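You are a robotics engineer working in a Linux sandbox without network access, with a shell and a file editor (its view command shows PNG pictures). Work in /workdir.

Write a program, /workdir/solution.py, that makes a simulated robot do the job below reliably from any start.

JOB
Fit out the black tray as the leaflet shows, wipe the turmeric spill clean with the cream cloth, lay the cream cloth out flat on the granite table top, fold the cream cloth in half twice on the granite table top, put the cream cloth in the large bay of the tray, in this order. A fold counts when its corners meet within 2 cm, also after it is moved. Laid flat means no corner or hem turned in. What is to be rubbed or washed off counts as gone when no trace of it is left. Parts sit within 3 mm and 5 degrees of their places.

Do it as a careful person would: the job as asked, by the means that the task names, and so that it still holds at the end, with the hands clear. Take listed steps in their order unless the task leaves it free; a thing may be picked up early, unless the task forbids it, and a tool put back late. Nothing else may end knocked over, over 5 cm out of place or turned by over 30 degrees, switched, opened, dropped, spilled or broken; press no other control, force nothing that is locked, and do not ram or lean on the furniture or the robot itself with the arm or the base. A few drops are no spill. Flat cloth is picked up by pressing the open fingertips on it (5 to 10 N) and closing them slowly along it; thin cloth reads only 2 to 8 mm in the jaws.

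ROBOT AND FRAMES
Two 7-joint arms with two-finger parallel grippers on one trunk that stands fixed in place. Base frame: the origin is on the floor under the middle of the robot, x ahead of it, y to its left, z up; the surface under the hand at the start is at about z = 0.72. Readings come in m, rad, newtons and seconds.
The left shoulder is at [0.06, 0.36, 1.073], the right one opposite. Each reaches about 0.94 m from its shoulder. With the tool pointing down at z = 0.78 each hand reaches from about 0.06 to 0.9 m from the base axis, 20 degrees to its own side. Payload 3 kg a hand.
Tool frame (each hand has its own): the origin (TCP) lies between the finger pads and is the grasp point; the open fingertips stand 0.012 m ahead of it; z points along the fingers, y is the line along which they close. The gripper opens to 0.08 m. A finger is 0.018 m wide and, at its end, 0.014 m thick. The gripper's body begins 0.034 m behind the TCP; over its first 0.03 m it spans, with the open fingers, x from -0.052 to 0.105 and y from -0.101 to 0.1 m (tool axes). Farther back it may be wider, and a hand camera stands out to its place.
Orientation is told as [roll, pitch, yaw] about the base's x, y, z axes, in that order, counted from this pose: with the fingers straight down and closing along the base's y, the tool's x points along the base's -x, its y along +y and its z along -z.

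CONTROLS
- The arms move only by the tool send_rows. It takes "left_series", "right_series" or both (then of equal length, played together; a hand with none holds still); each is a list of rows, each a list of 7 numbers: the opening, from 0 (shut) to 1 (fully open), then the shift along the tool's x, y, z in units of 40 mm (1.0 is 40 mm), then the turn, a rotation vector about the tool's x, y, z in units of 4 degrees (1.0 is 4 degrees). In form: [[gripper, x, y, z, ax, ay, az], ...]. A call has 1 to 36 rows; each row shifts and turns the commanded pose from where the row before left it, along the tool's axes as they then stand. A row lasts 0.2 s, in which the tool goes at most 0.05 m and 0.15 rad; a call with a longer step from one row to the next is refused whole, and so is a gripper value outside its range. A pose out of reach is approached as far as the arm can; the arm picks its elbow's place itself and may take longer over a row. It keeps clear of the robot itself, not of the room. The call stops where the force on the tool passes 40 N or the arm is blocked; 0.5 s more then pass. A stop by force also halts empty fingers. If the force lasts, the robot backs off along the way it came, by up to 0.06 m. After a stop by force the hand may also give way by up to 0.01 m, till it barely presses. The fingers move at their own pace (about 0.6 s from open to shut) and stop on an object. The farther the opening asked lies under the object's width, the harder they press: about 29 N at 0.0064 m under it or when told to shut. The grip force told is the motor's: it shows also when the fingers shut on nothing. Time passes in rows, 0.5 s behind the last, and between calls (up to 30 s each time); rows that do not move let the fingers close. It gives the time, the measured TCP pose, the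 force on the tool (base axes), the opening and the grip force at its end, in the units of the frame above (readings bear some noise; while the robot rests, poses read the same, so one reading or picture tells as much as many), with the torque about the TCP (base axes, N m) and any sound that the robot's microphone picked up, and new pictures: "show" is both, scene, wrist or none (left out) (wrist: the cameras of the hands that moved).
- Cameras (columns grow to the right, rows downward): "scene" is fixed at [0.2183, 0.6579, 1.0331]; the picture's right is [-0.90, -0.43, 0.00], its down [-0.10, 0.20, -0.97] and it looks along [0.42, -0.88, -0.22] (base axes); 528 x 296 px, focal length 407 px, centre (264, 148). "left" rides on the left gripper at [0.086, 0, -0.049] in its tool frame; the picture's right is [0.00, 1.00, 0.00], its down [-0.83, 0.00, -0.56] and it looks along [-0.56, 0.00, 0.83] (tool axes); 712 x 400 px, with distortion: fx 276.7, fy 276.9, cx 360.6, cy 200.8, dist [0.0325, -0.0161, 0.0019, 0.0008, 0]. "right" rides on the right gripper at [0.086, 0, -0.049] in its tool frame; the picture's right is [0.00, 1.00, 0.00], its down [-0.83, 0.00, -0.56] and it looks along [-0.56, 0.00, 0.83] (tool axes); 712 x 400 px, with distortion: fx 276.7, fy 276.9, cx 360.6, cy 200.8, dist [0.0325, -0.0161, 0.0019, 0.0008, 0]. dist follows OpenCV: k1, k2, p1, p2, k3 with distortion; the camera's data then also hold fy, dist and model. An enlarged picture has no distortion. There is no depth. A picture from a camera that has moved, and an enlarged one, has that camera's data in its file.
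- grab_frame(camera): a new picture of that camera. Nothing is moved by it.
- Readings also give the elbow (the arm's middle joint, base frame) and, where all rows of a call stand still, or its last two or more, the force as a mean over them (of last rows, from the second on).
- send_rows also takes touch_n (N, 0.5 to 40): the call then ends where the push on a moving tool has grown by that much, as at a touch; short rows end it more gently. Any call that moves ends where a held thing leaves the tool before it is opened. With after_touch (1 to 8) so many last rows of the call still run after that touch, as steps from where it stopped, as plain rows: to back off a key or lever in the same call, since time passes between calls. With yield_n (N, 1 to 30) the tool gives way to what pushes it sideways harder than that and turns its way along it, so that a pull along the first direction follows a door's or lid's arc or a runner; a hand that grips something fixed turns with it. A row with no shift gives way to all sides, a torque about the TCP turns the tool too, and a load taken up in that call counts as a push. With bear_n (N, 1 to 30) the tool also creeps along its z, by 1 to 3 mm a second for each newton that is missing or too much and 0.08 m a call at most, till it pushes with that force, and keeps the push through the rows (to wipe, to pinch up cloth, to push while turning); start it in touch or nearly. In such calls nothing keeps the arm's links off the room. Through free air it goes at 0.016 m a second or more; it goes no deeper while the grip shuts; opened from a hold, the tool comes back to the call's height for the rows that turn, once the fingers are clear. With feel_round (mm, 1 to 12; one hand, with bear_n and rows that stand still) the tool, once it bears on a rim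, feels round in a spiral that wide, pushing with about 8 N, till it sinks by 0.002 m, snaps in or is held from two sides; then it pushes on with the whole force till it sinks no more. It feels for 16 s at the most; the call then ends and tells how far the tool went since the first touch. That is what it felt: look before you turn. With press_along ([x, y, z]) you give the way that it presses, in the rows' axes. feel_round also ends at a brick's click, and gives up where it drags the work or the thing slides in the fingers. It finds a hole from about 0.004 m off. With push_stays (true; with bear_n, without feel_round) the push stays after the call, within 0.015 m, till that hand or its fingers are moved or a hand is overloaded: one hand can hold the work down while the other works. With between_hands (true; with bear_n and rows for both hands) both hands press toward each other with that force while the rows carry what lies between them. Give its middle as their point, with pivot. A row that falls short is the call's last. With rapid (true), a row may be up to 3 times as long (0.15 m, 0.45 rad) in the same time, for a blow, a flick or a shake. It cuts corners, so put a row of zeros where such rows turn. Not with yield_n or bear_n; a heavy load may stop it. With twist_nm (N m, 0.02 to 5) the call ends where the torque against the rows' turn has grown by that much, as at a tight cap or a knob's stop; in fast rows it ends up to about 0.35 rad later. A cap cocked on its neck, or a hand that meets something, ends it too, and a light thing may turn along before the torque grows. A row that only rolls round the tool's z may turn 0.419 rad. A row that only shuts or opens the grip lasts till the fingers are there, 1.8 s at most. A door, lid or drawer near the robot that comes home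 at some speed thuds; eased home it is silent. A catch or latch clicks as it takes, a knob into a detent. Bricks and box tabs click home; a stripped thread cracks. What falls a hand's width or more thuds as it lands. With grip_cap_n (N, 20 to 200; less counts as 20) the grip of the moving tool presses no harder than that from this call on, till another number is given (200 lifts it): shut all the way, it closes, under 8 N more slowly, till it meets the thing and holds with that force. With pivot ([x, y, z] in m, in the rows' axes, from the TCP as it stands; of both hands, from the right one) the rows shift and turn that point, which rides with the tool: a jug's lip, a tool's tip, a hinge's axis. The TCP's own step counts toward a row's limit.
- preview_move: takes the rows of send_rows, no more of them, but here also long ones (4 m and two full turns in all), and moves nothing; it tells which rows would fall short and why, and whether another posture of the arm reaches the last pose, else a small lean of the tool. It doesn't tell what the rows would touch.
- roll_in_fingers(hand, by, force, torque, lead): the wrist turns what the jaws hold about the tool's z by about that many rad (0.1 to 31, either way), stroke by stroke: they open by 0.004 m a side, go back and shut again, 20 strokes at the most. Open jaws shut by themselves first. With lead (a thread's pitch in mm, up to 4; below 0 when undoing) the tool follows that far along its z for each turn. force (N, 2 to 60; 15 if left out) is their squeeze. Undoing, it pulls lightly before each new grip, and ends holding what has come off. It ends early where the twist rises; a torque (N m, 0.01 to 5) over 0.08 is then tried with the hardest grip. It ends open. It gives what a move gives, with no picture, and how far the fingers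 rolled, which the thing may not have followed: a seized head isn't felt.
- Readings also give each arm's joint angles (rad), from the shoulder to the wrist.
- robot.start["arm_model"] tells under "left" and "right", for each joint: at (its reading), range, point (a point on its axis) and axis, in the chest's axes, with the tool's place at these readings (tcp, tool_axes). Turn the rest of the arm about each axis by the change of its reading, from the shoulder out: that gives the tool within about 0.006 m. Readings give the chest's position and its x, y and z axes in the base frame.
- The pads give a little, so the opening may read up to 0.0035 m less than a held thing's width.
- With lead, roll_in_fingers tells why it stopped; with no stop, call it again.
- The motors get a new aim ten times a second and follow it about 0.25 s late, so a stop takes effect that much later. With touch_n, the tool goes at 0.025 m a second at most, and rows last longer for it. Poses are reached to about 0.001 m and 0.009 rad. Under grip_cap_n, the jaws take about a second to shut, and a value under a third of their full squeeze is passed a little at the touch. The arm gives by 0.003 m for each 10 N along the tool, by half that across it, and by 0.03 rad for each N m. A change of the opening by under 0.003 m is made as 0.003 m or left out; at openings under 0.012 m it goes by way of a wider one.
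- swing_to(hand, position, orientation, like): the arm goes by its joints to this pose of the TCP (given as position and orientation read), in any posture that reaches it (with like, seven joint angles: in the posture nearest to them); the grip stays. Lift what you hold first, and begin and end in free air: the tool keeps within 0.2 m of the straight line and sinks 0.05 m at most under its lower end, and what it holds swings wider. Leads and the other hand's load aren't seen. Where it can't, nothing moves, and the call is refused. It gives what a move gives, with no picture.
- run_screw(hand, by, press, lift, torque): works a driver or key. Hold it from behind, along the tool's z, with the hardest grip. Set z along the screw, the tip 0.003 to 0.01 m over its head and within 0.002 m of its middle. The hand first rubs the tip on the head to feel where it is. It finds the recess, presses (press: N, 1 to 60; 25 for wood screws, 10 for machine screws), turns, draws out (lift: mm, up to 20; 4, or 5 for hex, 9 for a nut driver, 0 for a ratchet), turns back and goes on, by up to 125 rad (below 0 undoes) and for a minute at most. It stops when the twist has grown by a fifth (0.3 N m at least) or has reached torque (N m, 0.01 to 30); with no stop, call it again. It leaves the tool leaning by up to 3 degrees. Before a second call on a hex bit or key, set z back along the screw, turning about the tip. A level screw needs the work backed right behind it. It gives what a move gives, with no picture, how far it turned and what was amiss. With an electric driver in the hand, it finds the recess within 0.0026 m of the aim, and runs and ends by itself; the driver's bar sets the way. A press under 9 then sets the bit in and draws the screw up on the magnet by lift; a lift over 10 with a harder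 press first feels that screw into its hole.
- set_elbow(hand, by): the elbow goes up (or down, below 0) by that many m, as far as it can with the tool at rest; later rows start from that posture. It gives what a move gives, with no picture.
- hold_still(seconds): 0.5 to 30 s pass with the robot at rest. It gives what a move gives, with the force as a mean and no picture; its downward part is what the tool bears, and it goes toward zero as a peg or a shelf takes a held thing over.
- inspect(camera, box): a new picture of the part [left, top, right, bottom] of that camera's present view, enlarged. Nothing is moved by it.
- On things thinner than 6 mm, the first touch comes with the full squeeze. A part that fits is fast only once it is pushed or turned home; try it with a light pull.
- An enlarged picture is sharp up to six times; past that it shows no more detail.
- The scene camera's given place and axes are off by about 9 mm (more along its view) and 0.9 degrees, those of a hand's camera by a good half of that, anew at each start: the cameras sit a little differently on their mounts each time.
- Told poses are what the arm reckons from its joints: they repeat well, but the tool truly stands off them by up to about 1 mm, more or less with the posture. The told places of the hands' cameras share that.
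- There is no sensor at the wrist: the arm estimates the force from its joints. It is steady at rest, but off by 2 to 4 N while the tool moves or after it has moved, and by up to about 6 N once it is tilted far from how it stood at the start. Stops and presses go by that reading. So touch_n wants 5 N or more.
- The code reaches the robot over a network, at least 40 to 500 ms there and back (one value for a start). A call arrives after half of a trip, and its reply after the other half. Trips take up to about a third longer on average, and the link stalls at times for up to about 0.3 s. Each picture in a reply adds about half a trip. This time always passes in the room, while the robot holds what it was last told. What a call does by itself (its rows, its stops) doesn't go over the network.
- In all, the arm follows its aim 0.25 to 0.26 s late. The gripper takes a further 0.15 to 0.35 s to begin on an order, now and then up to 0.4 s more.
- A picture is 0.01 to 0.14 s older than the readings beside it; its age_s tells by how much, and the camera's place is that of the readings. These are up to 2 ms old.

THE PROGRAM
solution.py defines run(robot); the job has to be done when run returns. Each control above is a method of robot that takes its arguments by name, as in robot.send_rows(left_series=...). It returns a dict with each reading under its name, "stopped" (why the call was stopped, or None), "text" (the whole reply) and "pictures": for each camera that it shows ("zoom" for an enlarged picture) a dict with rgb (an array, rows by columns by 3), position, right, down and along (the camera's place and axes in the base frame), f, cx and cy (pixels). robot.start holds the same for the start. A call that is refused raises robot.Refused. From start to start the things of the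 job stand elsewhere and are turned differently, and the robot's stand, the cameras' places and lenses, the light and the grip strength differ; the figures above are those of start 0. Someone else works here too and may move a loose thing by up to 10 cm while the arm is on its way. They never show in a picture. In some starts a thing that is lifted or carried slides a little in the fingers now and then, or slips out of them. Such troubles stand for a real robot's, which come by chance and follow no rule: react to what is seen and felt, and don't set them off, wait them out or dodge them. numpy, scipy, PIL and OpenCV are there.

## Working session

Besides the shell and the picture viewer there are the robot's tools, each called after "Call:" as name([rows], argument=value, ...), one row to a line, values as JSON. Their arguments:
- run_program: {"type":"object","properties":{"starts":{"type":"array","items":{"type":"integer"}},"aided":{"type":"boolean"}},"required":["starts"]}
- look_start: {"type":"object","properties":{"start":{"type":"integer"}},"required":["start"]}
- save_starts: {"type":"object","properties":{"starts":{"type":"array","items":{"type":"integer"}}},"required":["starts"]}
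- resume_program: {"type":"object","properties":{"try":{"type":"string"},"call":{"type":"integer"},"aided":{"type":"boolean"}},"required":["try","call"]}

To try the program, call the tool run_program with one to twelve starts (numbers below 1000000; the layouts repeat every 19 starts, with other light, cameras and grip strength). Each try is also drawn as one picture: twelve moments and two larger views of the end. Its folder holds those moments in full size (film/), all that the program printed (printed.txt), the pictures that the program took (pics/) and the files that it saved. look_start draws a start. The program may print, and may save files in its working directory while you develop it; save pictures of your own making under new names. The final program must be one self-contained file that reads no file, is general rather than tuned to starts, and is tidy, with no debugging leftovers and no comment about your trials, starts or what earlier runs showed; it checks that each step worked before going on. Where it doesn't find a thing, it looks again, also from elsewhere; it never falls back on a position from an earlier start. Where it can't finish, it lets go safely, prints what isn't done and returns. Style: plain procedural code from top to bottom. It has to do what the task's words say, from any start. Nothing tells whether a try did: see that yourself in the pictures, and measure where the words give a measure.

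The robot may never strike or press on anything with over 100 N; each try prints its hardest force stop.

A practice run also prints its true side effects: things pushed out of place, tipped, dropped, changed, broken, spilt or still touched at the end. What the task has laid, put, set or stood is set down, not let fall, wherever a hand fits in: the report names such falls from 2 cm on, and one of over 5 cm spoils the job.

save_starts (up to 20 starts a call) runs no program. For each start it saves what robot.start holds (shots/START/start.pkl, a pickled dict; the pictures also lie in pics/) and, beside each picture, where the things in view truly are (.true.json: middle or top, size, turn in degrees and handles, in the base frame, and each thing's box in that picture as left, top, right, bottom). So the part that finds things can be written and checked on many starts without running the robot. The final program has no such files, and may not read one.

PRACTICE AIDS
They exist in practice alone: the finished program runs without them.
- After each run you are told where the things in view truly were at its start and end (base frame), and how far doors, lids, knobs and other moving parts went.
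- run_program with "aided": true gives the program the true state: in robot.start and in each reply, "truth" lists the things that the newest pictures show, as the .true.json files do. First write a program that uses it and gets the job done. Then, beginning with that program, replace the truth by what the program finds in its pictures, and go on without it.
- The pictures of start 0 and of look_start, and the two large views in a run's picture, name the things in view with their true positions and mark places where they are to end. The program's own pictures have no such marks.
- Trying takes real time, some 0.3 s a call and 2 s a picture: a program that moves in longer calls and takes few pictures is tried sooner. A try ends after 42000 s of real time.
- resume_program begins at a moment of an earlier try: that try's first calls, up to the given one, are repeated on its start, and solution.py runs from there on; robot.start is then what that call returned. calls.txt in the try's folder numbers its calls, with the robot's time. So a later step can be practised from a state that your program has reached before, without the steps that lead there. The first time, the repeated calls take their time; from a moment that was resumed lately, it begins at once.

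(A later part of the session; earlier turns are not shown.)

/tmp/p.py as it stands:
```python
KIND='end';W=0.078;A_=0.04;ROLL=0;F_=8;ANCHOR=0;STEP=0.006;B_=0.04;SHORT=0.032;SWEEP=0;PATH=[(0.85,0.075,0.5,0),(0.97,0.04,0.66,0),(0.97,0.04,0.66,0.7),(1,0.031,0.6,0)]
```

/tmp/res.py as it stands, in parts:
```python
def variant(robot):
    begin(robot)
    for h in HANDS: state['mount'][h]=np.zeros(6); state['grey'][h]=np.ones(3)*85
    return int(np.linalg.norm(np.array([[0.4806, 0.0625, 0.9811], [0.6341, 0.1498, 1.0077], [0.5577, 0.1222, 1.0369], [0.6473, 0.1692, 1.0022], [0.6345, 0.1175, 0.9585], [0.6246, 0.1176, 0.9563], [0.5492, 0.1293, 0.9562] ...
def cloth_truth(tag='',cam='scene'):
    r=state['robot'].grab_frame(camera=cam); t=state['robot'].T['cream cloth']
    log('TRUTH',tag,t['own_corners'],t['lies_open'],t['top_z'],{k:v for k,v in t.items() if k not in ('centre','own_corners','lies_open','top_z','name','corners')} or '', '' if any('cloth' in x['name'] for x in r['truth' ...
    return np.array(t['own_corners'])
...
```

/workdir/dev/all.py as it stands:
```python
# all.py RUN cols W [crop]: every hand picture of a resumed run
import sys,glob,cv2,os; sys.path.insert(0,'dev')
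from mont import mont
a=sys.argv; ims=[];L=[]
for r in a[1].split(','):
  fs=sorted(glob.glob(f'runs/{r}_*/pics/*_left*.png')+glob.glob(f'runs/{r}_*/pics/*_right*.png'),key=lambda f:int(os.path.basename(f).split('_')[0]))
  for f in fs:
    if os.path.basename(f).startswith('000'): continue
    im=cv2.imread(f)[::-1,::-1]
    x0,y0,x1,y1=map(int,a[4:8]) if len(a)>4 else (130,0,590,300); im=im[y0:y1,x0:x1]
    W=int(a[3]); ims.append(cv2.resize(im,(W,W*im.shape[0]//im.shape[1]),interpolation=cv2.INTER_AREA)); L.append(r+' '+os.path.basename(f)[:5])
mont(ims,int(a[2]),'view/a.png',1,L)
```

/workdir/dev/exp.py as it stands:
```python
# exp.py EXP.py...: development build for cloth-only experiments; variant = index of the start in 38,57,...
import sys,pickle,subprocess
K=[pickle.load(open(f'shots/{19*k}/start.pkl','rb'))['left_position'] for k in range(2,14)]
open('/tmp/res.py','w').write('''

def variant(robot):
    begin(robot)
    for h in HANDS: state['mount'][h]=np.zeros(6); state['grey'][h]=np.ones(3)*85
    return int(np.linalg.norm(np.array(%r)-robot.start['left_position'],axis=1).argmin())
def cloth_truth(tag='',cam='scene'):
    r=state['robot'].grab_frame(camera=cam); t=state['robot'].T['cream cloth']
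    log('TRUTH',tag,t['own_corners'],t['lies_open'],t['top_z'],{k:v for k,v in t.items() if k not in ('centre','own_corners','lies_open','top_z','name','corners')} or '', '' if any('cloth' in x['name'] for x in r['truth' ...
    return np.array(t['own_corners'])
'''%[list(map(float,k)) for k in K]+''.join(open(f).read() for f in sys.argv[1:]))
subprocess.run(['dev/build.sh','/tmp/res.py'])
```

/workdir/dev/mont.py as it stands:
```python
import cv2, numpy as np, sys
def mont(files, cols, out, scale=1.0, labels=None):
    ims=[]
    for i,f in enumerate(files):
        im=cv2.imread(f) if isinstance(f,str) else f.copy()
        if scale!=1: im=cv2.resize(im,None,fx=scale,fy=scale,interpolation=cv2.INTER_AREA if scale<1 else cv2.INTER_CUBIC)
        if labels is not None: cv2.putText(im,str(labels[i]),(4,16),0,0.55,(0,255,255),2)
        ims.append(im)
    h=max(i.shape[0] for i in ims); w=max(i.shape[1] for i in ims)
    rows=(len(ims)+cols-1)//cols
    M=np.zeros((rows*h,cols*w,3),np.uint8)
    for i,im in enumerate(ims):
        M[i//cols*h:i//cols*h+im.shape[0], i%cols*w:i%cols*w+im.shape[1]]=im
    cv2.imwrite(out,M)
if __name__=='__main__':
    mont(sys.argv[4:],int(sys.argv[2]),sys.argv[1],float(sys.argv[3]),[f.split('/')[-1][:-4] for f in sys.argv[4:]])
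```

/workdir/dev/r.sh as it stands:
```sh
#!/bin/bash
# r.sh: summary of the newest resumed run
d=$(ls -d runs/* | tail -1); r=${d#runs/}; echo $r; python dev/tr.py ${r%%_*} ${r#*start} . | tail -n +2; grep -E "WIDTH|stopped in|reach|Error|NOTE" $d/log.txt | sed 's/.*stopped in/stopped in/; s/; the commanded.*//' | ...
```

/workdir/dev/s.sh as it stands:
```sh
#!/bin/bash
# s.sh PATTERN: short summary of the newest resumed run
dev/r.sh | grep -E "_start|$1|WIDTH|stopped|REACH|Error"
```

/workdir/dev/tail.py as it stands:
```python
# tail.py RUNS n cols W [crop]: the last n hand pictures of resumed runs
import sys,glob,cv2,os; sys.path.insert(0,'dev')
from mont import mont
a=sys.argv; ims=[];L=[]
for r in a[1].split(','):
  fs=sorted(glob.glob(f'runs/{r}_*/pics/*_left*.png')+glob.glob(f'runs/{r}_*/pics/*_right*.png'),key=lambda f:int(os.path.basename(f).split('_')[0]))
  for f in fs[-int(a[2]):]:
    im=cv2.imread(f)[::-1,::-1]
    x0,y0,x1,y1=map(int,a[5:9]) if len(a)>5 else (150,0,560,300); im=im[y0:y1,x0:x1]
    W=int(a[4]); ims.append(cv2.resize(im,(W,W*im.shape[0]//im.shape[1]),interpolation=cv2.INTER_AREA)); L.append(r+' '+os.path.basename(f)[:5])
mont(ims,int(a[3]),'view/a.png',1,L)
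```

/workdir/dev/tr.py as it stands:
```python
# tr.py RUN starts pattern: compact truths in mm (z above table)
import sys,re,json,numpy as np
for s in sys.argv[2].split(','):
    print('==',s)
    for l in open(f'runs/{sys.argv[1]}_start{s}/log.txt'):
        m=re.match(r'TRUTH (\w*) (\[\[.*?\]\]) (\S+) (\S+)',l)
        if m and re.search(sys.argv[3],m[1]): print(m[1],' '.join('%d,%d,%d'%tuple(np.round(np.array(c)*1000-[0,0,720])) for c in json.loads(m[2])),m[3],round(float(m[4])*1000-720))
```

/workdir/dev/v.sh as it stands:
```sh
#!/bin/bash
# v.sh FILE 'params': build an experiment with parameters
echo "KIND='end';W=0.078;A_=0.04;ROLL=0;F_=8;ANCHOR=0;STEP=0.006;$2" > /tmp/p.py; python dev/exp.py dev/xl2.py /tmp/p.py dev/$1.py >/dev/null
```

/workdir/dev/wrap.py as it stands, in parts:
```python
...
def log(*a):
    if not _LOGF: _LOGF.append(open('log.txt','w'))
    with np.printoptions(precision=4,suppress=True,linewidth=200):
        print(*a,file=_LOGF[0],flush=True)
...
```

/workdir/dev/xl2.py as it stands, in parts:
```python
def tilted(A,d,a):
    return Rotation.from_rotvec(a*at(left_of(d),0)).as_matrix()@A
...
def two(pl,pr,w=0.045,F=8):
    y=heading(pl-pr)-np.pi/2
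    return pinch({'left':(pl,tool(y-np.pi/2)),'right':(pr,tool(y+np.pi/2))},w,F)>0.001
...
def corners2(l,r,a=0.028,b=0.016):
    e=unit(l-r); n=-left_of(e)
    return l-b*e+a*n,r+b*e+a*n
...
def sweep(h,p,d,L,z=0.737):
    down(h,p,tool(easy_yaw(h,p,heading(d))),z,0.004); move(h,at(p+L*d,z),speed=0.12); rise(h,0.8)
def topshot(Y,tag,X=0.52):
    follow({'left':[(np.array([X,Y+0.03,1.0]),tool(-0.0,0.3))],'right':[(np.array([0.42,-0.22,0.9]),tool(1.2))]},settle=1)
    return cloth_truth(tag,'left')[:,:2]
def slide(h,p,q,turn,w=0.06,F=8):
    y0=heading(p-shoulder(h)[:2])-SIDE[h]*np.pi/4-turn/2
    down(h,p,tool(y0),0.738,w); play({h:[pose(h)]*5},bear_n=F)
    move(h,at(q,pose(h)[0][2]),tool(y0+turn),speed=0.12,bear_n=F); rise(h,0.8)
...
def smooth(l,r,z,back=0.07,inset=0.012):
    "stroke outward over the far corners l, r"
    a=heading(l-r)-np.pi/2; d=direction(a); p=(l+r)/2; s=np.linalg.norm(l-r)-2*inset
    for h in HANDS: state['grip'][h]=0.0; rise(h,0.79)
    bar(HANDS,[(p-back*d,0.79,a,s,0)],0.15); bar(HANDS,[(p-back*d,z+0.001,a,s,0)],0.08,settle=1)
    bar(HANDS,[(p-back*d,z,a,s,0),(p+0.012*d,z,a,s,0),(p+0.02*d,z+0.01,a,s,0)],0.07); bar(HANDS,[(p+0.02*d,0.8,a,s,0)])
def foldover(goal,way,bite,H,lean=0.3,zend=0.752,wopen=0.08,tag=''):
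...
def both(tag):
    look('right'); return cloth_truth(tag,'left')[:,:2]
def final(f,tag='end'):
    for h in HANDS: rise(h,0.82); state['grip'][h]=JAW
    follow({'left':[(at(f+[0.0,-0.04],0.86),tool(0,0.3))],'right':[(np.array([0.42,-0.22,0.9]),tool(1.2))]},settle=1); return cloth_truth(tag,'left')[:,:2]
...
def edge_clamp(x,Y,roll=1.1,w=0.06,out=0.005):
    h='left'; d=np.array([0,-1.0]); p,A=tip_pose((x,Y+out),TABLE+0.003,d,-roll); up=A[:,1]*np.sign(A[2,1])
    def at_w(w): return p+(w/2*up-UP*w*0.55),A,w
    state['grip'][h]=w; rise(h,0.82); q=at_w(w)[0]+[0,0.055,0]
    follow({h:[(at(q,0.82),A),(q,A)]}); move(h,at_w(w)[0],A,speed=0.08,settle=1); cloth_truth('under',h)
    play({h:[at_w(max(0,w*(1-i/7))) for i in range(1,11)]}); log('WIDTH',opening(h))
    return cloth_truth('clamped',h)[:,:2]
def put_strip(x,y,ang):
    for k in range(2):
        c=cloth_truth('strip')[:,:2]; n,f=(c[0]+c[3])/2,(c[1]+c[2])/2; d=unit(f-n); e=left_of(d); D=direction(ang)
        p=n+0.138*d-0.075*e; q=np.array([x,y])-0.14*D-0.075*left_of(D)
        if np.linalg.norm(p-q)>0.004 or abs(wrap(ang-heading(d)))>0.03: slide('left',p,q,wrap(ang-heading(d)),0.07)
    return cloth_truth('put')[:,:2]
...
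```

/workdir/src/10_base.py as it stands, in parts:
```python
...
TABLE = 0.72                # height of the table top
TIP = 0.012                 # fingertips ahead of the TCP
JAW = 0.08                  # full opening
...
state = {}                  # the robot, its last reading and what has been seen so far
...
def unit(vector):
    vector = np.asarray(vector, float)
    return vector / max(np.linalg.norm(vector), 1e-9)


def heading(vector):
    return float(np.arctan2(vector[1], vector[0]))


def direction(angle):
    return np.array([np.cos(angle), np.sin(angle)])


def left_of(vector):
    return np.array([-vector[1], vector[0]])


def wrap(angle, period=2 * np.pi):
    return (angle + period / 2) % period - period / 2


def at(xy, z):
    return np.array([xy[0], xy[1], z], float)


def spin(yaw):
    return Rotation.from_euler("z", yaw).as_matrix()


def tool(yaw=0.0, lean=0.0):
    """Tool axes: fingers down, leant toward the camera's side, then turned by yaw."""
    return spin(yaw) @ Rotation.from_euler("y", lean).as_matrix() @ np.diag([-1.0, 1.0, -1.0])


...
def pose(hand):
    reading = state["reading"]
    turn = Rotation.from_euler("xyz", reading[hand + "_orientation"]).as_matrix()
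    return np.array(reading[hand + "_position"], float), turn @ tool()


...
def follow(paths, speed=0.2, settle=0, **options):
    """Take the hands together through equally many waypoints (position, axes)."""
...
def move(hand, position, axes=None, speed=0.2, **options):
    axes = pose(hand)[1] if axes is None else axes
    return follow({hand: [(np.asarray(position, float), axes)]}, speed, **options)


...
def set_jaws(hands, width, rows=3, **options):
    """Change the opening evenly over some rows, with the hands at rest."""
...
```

View /workdir/view/a.png

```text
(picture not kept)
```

```bash
cd /workdir && cat >> dev/xl2.py <<'EOF'
def path_fold(x,Y,g,P,wopen=0.04):
    "P: (share, tip height, roll, yaw)"
    h='left'; d=np.array([0,-1.0]); p=np.array([x,Y+0.005]); Q=[]
    for u,z,r,y in P:
        A=spin(-y)@tilted(tool(0),d,r); Q.append((at(p+(g-p)*u,TABLE+z)-TIP*A[:,2],A))
    follow({h:Q[:-1]},0.1); cloth_truth('up',h)
    follow({h:Q[-1:]},0.1); cloth_truth('laid',h)
    set_jaws([h],wopen,rows=2); move(h,pose(h)[0]-0.04*pose(h)[1][:,2],speed=0.08); return cloth_truth('rel')[:,:2]
RISE=[(0.02,0.026,-0.9,0),(0.15,0.066,-0.47,0),(0.37,0.09,-0.05,0),(0.63,0.09,0.3,0)]
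EOF
cat > dev/y12.py <<'EOF'
def run(robot):
    variant(robot); h='left'; Y=0.53
    c=put_strip(0.45,Y+0.022,np.pi/2); x=c[1,0]+B_; c=edge_clamp(x,Y); f=(c[0]+c[3])/2
    c=path_fold(x,Y,f+[B_,SHORT],RISE+PATH,0.025)
    if SWEEP: sweep(h,f+[0.025,0.06],direction(-0.25),0.16,0.743); c=cloth_truth('swept')[:,:2]
    final(c[0]+[0.06,0.1])
EOF
dev/v.sh y12 'B_=0.04;SHORT=0.032;SWEEP=0;PATH=[(0.85,0.075,0.5,0),(0.97,0.04,0.66,0),(0.97,0.04,0.66,0.7),(1,0.031,0.6,0)]'
```

```text
(no output)
```

Call:
resume_program(try="019_start209", call=46, aided=true)

```text
start 209: the program ran to its end; ended at 128 s after 24 calls; force stops 0; side effects: none; picture: runs/042_start209/film.png
truly, at the start (base frame, m): yellow rack middle [0.742, -0.272, 0.734], turned -100.0 degrees; white soap tub middle [0.706, -0.069, 0.742], turned -57.0 degrees; green scourer middle [0.601, -0.287, 0.73], turned 88.0 degrees; cream cloth middle [0.582, 0.195, 0.725], its own corners [[0.594, 0.227, 0.725], [0.382, 0.143, 0.724], [0.515, 0.233, 0.722], [0.785, 0.244, 0.721]], 57% lying open; turmeric spill middle [0.59, -0.15, 0.72], turned -90.0 degrees; granite table top top [0.65, -0.15, 0.72], turned -90.0 degrees; large bay of the tray top [0.603, -0.485, 0.724], turned -90.0 degrees; black tray middle [0.645, -0.485, 0.733], turned -90.0 degrees
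truly, at the end (base frame, m): yellow rack middle [0.742, -0.272, 0.734], turned -100.0 degrees; white soap tub middle [0.706, -0.069, 0.742], turned -57.0 degrees; green scourer middle [0.601, -0.287, 0.73], turned 88.0 degrees; cream cloth middle [0.524, 0.343, 0.728], its own corners [[0.444, 0.272, 0.723], [0.452, 0.281, 0.727], [0.448, 0.272, 0.726], [0.444, 0.268, 0.725]], 26% lying open; turmeric spill middle [0.59, -0.15, 0.72], turned -90.0 degrees; granite table top top [0.65, -0.15, 0.72], turned -90.0 degrees; large bay of the tray top [0.603, -0.485, 0.724], turned -90.0 degrees; black tray middle [0.645, -0.485, 0.733], turned -90.0 degrees
```

```bash
cd /workdir && dev/s.sh 'laid|end'; dev/v.sh y12 'B_=0.04;SHORT=0.032;SWEEP=0;PATH=[(0.85,0.075,0.6,0),(0.95,0.056,0.83,0.1),(1.1,0.045,0.73,0.2),(1,0.031,0.6,0)]'
```

```text
042_start209
laid 444,272,5 450,301,47 461,278,25 445,269,9 0.26 54
end 444,272,3 452,281,7 448,272,6 444,268,5 0.26 42
WIDTH 0.0031
```

Call:
resume_program(try="019_start209", call=46, aided=true)

```text
start 209: the program ran to its end; ended at 126 s after 24 calls; force stops 0; side effects: none; picture: runs/043_start209/film.png
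truly, at the start (base frame, m): yellow rack middle [0.742, -0.272, 0.734], turned -100.0 degrees; white soap tub middle [0.706, -0.069, 0.742], turned -57.0 degrees; green scourer middle [0.601, -0.287, 0.73], turned 88.0 degrees; cream cloth middle [0.582, 0.195, 0.725], its own corners [[0.594, 0.227, 0.725], [0.382, 0.143, 0.724], [0.515, 0.233, 0.722], [0.785, 0.244, 0.721]], 57% lying open; turmeric spill middle [0.59, -0.15, 0.72], turned -90.0 degrees; granite table top top [0.65, -0.15, 0.72], turned -90.0 degrees; large bay of the tray top [0.603, -0.485, 0.724], turned -90.0 degrees; black tray middle [0.645, -0.485, 0.733], turned -90.0 degrees
truly, at the end (base frame, m): yellow rack middle [0.742, -0.272, 0.734], turned -100.0 degrees; white soap tub middle [0.706, -0.069, 0.742], turned -57.0 degrees; green scourer middle [0.601, -0.287, 0.73], turned 88.0 degrees; cream cloth middle [0.522, 0.343, 0.728], its own corners [[0.446, 0.284, 0.721], [0.451, 0.264, 0.725], [0.447, 0.259, 0.721], [0.446, 0.28, 0.722]], 24% lying open; turmeric spill middle [0.59, -0.15, 0.72], turned -90.0 degrees; granite table top top [0.65, -0.15, 0.72], turned -90.0 degrees; large bay of the tray top [0.603, -0.485, 0.724], turned -90.0 degrees; black tray middle [0.645, -0.485, 0.733], turned -90.0 degrees
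```

```bash
cd /workdir && dev/s.sh 'laid|end'; dev/v.sh y12 'B_=0.03;SHORT=0.032;SWEEP=1;PATH=[(0.85,0.075,0.5,0),(0.97,0.045,0.6,0),(1,0.031,0.6,0)]'
```

```text
043_start209
laid 447,284,5 449,302,49 473,274,24 447,281,7 0.23 55
end 446,284,1 451,264,5 447,259,1 446,280,2 0.24 42
WIDTH 0.0028
```

Call:
resume_program(try="019_start209", call=46, aided=true)

```text
start 209: the program ran to its end; ended at 133 s after 29 calls; force stops 0; side effects: none; picture: runs/044_start209/film.png
truly, at the start (base frame, m): yellow rack middle [0.742, -0.272, 0.734], turned -100.0 degrees; white soap tub middle [0.706, -0.069, 0.742], turned -57.0 degrees; green scourer middle [0.601, -0.287, 0.73], turned 88.0 degrees; cream cloth middle [0.582, 0.195, 0.725], its own corners [[0.594, 0.227, 0.725], [0.382, 0.143, 0.724], [0.515, 0.233, 0.722], [0.785, 0.244, 0.721]], 57% lying open; turmeric spill middle [0.59, -0.15, 0.72], turned -90.0 degrees; granite table top top [0.65, -0.15, 0.72], turned -90.0 degrees; large bay of the tray top [0.603, -0.485, 0.724], turned -90.0 degrees; black tray middle [0.645, -0.485, 0.733], turned -90.0 degrees
truly, at the end (base frame, m): yellow rack middle [0.742, -0.272, 0.734], turned -100.0 degrees; white soap tub middle [0.706, -0.069, 0.742], turned -57.0 degrees; green scourer middle [0.601, -0.287, 0.73], turned 88.0 degrees; cream cloth middle [0.541, 0.34, 0.725], its own corners [[0.459, 0.264, 0.723], [0.488, 0.263, 0.726], [0.461, 0.269, 0.726], [0.46, 0.26, 0.725]], 27% lying open; turmeric spill middle [0.59, -0.15, 0.72], turned -90.0 degrees; granite table top top [0.65, -0.15, 0.72], turned -90.0 degrees; large bay of the tray top [0.603, -0.485, 0.724], turned -90.0 degrees; black tray middle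 [0.645, -0.485, 0.733], turned -90.0 degrees
```

```bash
cd /workdir && dev/s.sh 'laid|end|rel'; python dev/tail.py 042,043,044 3 3 340
```

```text
044_start209
laid 447,271,5 448,303,50 443,292,42 449,268,10 0.26 53
rel 447,271,3 452,283,9 445,278,6 448,267,5 0.26 43
end 459,264,3 488,263,6 461,269,6 460,260,5 0.27 28
WIDTH 0.0031
```

View /workdir/view/a.png

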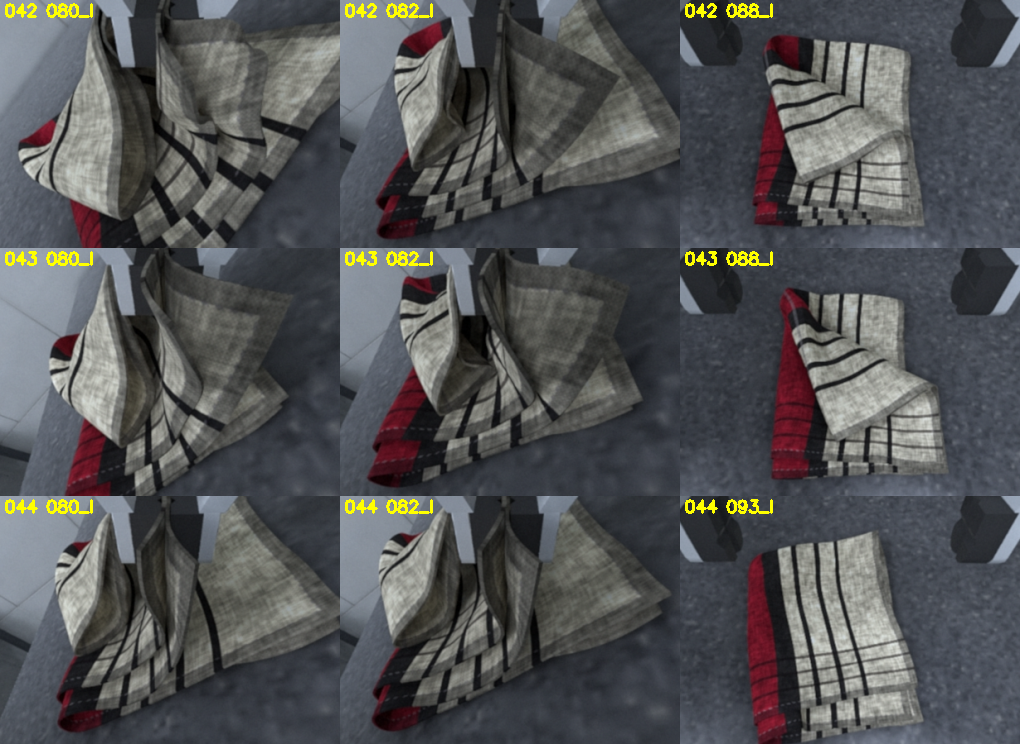

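```bash
cd /workdir && cat >> dev/xl2.py <<'EOF'
def put_narrow(x,y):
    for k in range(3):
        c=cloth_truth('strip')[:,:2]; n,f=(c[0]+c[1])/2,(c[3]+c[2])/2; d=unit(f-n); e=left_of(d); D=direction(np.pi/2)
        if k==0: L=np.linalg.norm(f-n); log('NOTE L',L)
        p=n+(L-0.176)*d-0.06*e; q=np.array([x,y])-(0.176+0.04*(k==0))*D-0.06*left_of(D)
        if np.linalg.norm(p-q)<0.003 and abs(wrap(np.pi/2-heading(d)))<0.03: break
        slide('left',p,q,wrap(np.pi/2-heading(d)),0.06)
    return cloth_truth('put')[:,:2]
def fold_one(w=0.04,a=0.017,b=0.016,H=0.085):
    c=cloth_truth('flat')[:,:2]
    if not two(*corners2(c[0],c[3],a,b),w=w): return False
    c=cloth_truth('pinched')[:,:2]
    if not foldover((c[1]+c[2])/2,heading(c[1]-c[2])-np.pi/2,a+w/2-0.004,H,tag='1'): return False
    c=both('rel1'); smooth(c[1],c[2],0.737,0.08); state['grip']['left']=JAW; topshot(0.05,'fold1',0.58); return True
def arcP(HH,ZE=0.028,R1=0.6,rate=0.8,yaw=0):
    return [((1-np.cos(a))/2,0.003+HH*np.sin(a)+ZE*(1-np.cos(a))/2,min(R1,a*rate-1.1),yaw*np.sin(a)**0.5) for a in np.linspace(0,np.pi-1e-6,11)[1:]]
EOF
cat > dev/y13.py <<'EOF'
def run(robot):
    variant(robot); h='left'; Y=0.53; move('right',(0.42,-0.22,0.9),tool(1.2))
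    c=cloth_truth('start')[:,:2]; slide(h,c.mean(0),np.array([0.5,0.17]),wrap(np.pi/2-heading(c[0]-c[3]))+0.08,0.08)
    c=cloth_truth('turned')[:,:2]; slide(h,c.mean(0),np.array([0.56,0.15]),wrap(np.pi/2-heading(c[0]-c[3])),0.08)
    if not fold_one(): return
    c=put_narrow(0.47,Y+0.022); x=c[2,0]+B_; c=edge_clamp(x,Y); f=(c[0]+c[1])/2
    c=path_fold(x,Y,f+[B_,SHORT],arcP(0.125),0.025); final(c[0]+[0.05,0.12])
EOF
dev/v.sh y13 'B_=0.04;SHORT=0.032'
```

```text
(no output)
```

Call:
resume_program(try="019_start209", call=21, aided=true)

```text
start 209: the program ran to its end; ended at 137 s after 63 calls; force stops 0; side effects: none; picture: runs/045_start209/film.png
truly, at the start (base frame, m): yellow rack middle [0.742, -0.272, 0.734], turned -100.0 degrees; white soap tub middle [0.706, -0.069, 0.742], turned -57.0 degrees; green scourer middle [0.601, -0.287, 0.73], turned 88.0 degrees; cream cloth middle [0.582, 0.195, 0.725], its own corners [[0.594, 0.227, 0.725], [0.382, 0.143, 0.724], [0.515, 0.233, 0.722], [0.785, 0.244, 0.721]], 57% lying open; turmeric spill middle [0.59, -0.15, 0.72], turned -90.0 degrees; granite table top top [0.65, -0.15, 0.72], turned -90.0 degrees; large bay of the tray top [0.603, -0.485, 0.724], turned -90.0 degrees; black tray middle [0.645, -0.485, 0.733], turned -90.0 degrees
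truly, at the end (base frame, m): yellow rack middle [0.742, -0.272, 0.734], turned -100.0 degrees; white soap tub middle [0.706, -0.069, 0.742], turned -57.0 degrees; green scourer middle [0.601, -0.287, 0.73], turned 88.0 degrees; cream cloth middle [0.53, 0.291, 0.727], its own corners [[0.467, 0.202, 0.723], [0.472, 0.203, 0.721], [0.476, 0.199, 0.727], [0.476, 0.203, 0.724]], 27% lying open; turmeric spill middle [0.59, -0.15, 0.72], turned -90.0 degrees; granite table top top [0.65, -0.15, 0.72], turned -90.0 degrees; large bay of the tray top [0.603, -0.485, 0.724], turned -90.0 degrees; black tray middle [0.645, -0.485, 0.733], turned -90.0 degrees
```

```bash
cd /workdir; dev/r.sh; python dev/all.py 045 4 400 0 0 712 400
```

```text
045_start209
start 724,273,5 745,3,3 388,-28,1 371,250,1 0.99 13
turned 362,344,5 633,349,2 645,-7,1 367,-8,1 0.98 13
flat 420,324,5 691,329,3 698,-30,1 420,-24,1 1.0 13
pinched 437,325,1 674,331,2 682,-27,1 437,-20,1 0.95 18
up1 496,326,73 674,331,2 683,-27,1 499,-22,73 0.73 90
laid1 636,326,19 678,330,1 683,-27,1 644,-20,20 0.53 36
rel1 675,329,19 678,331,1 684,-27,1 676,-18,17 0.53 19
fold1 688,328,13 684,329,1 683,-27,1 680,-18,13 0.53 17
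strip 688,328,13 684,329,1 683,-27,1 680,-18,13 0.53 17
strip 477,157,13 481,156,1 463,512,1 467,504,14 0.53 18
strip 469,200,13 472,199,1 470,548,-15 472,549,8 0.52 18
put 469,200,13 472,199,1 470,548,-15 472,549,8 0.52 18
under 469,200,13 472,199,1 470,548,-15 472,549,8 0.52 18
clamped 468,204,13 472,203,1 474,561,10 475,551,24 0.53 24
up 469,203,13 472,203,1 473,230,92 479,218,73 0.26 96
laid 469,202,13 472,203,1 473,221,53 479,211,34 0.26 57
rel 467,202,3 472,203,1 476,199,7 476,203,4 0.27 44
end 467,202,3 472,203,1 476,199,7 476,203,4 0.27 44
WIDTH 0.0028 0.0025
NOTE L 0.3510288449686151
WIDTH 0.0045
```

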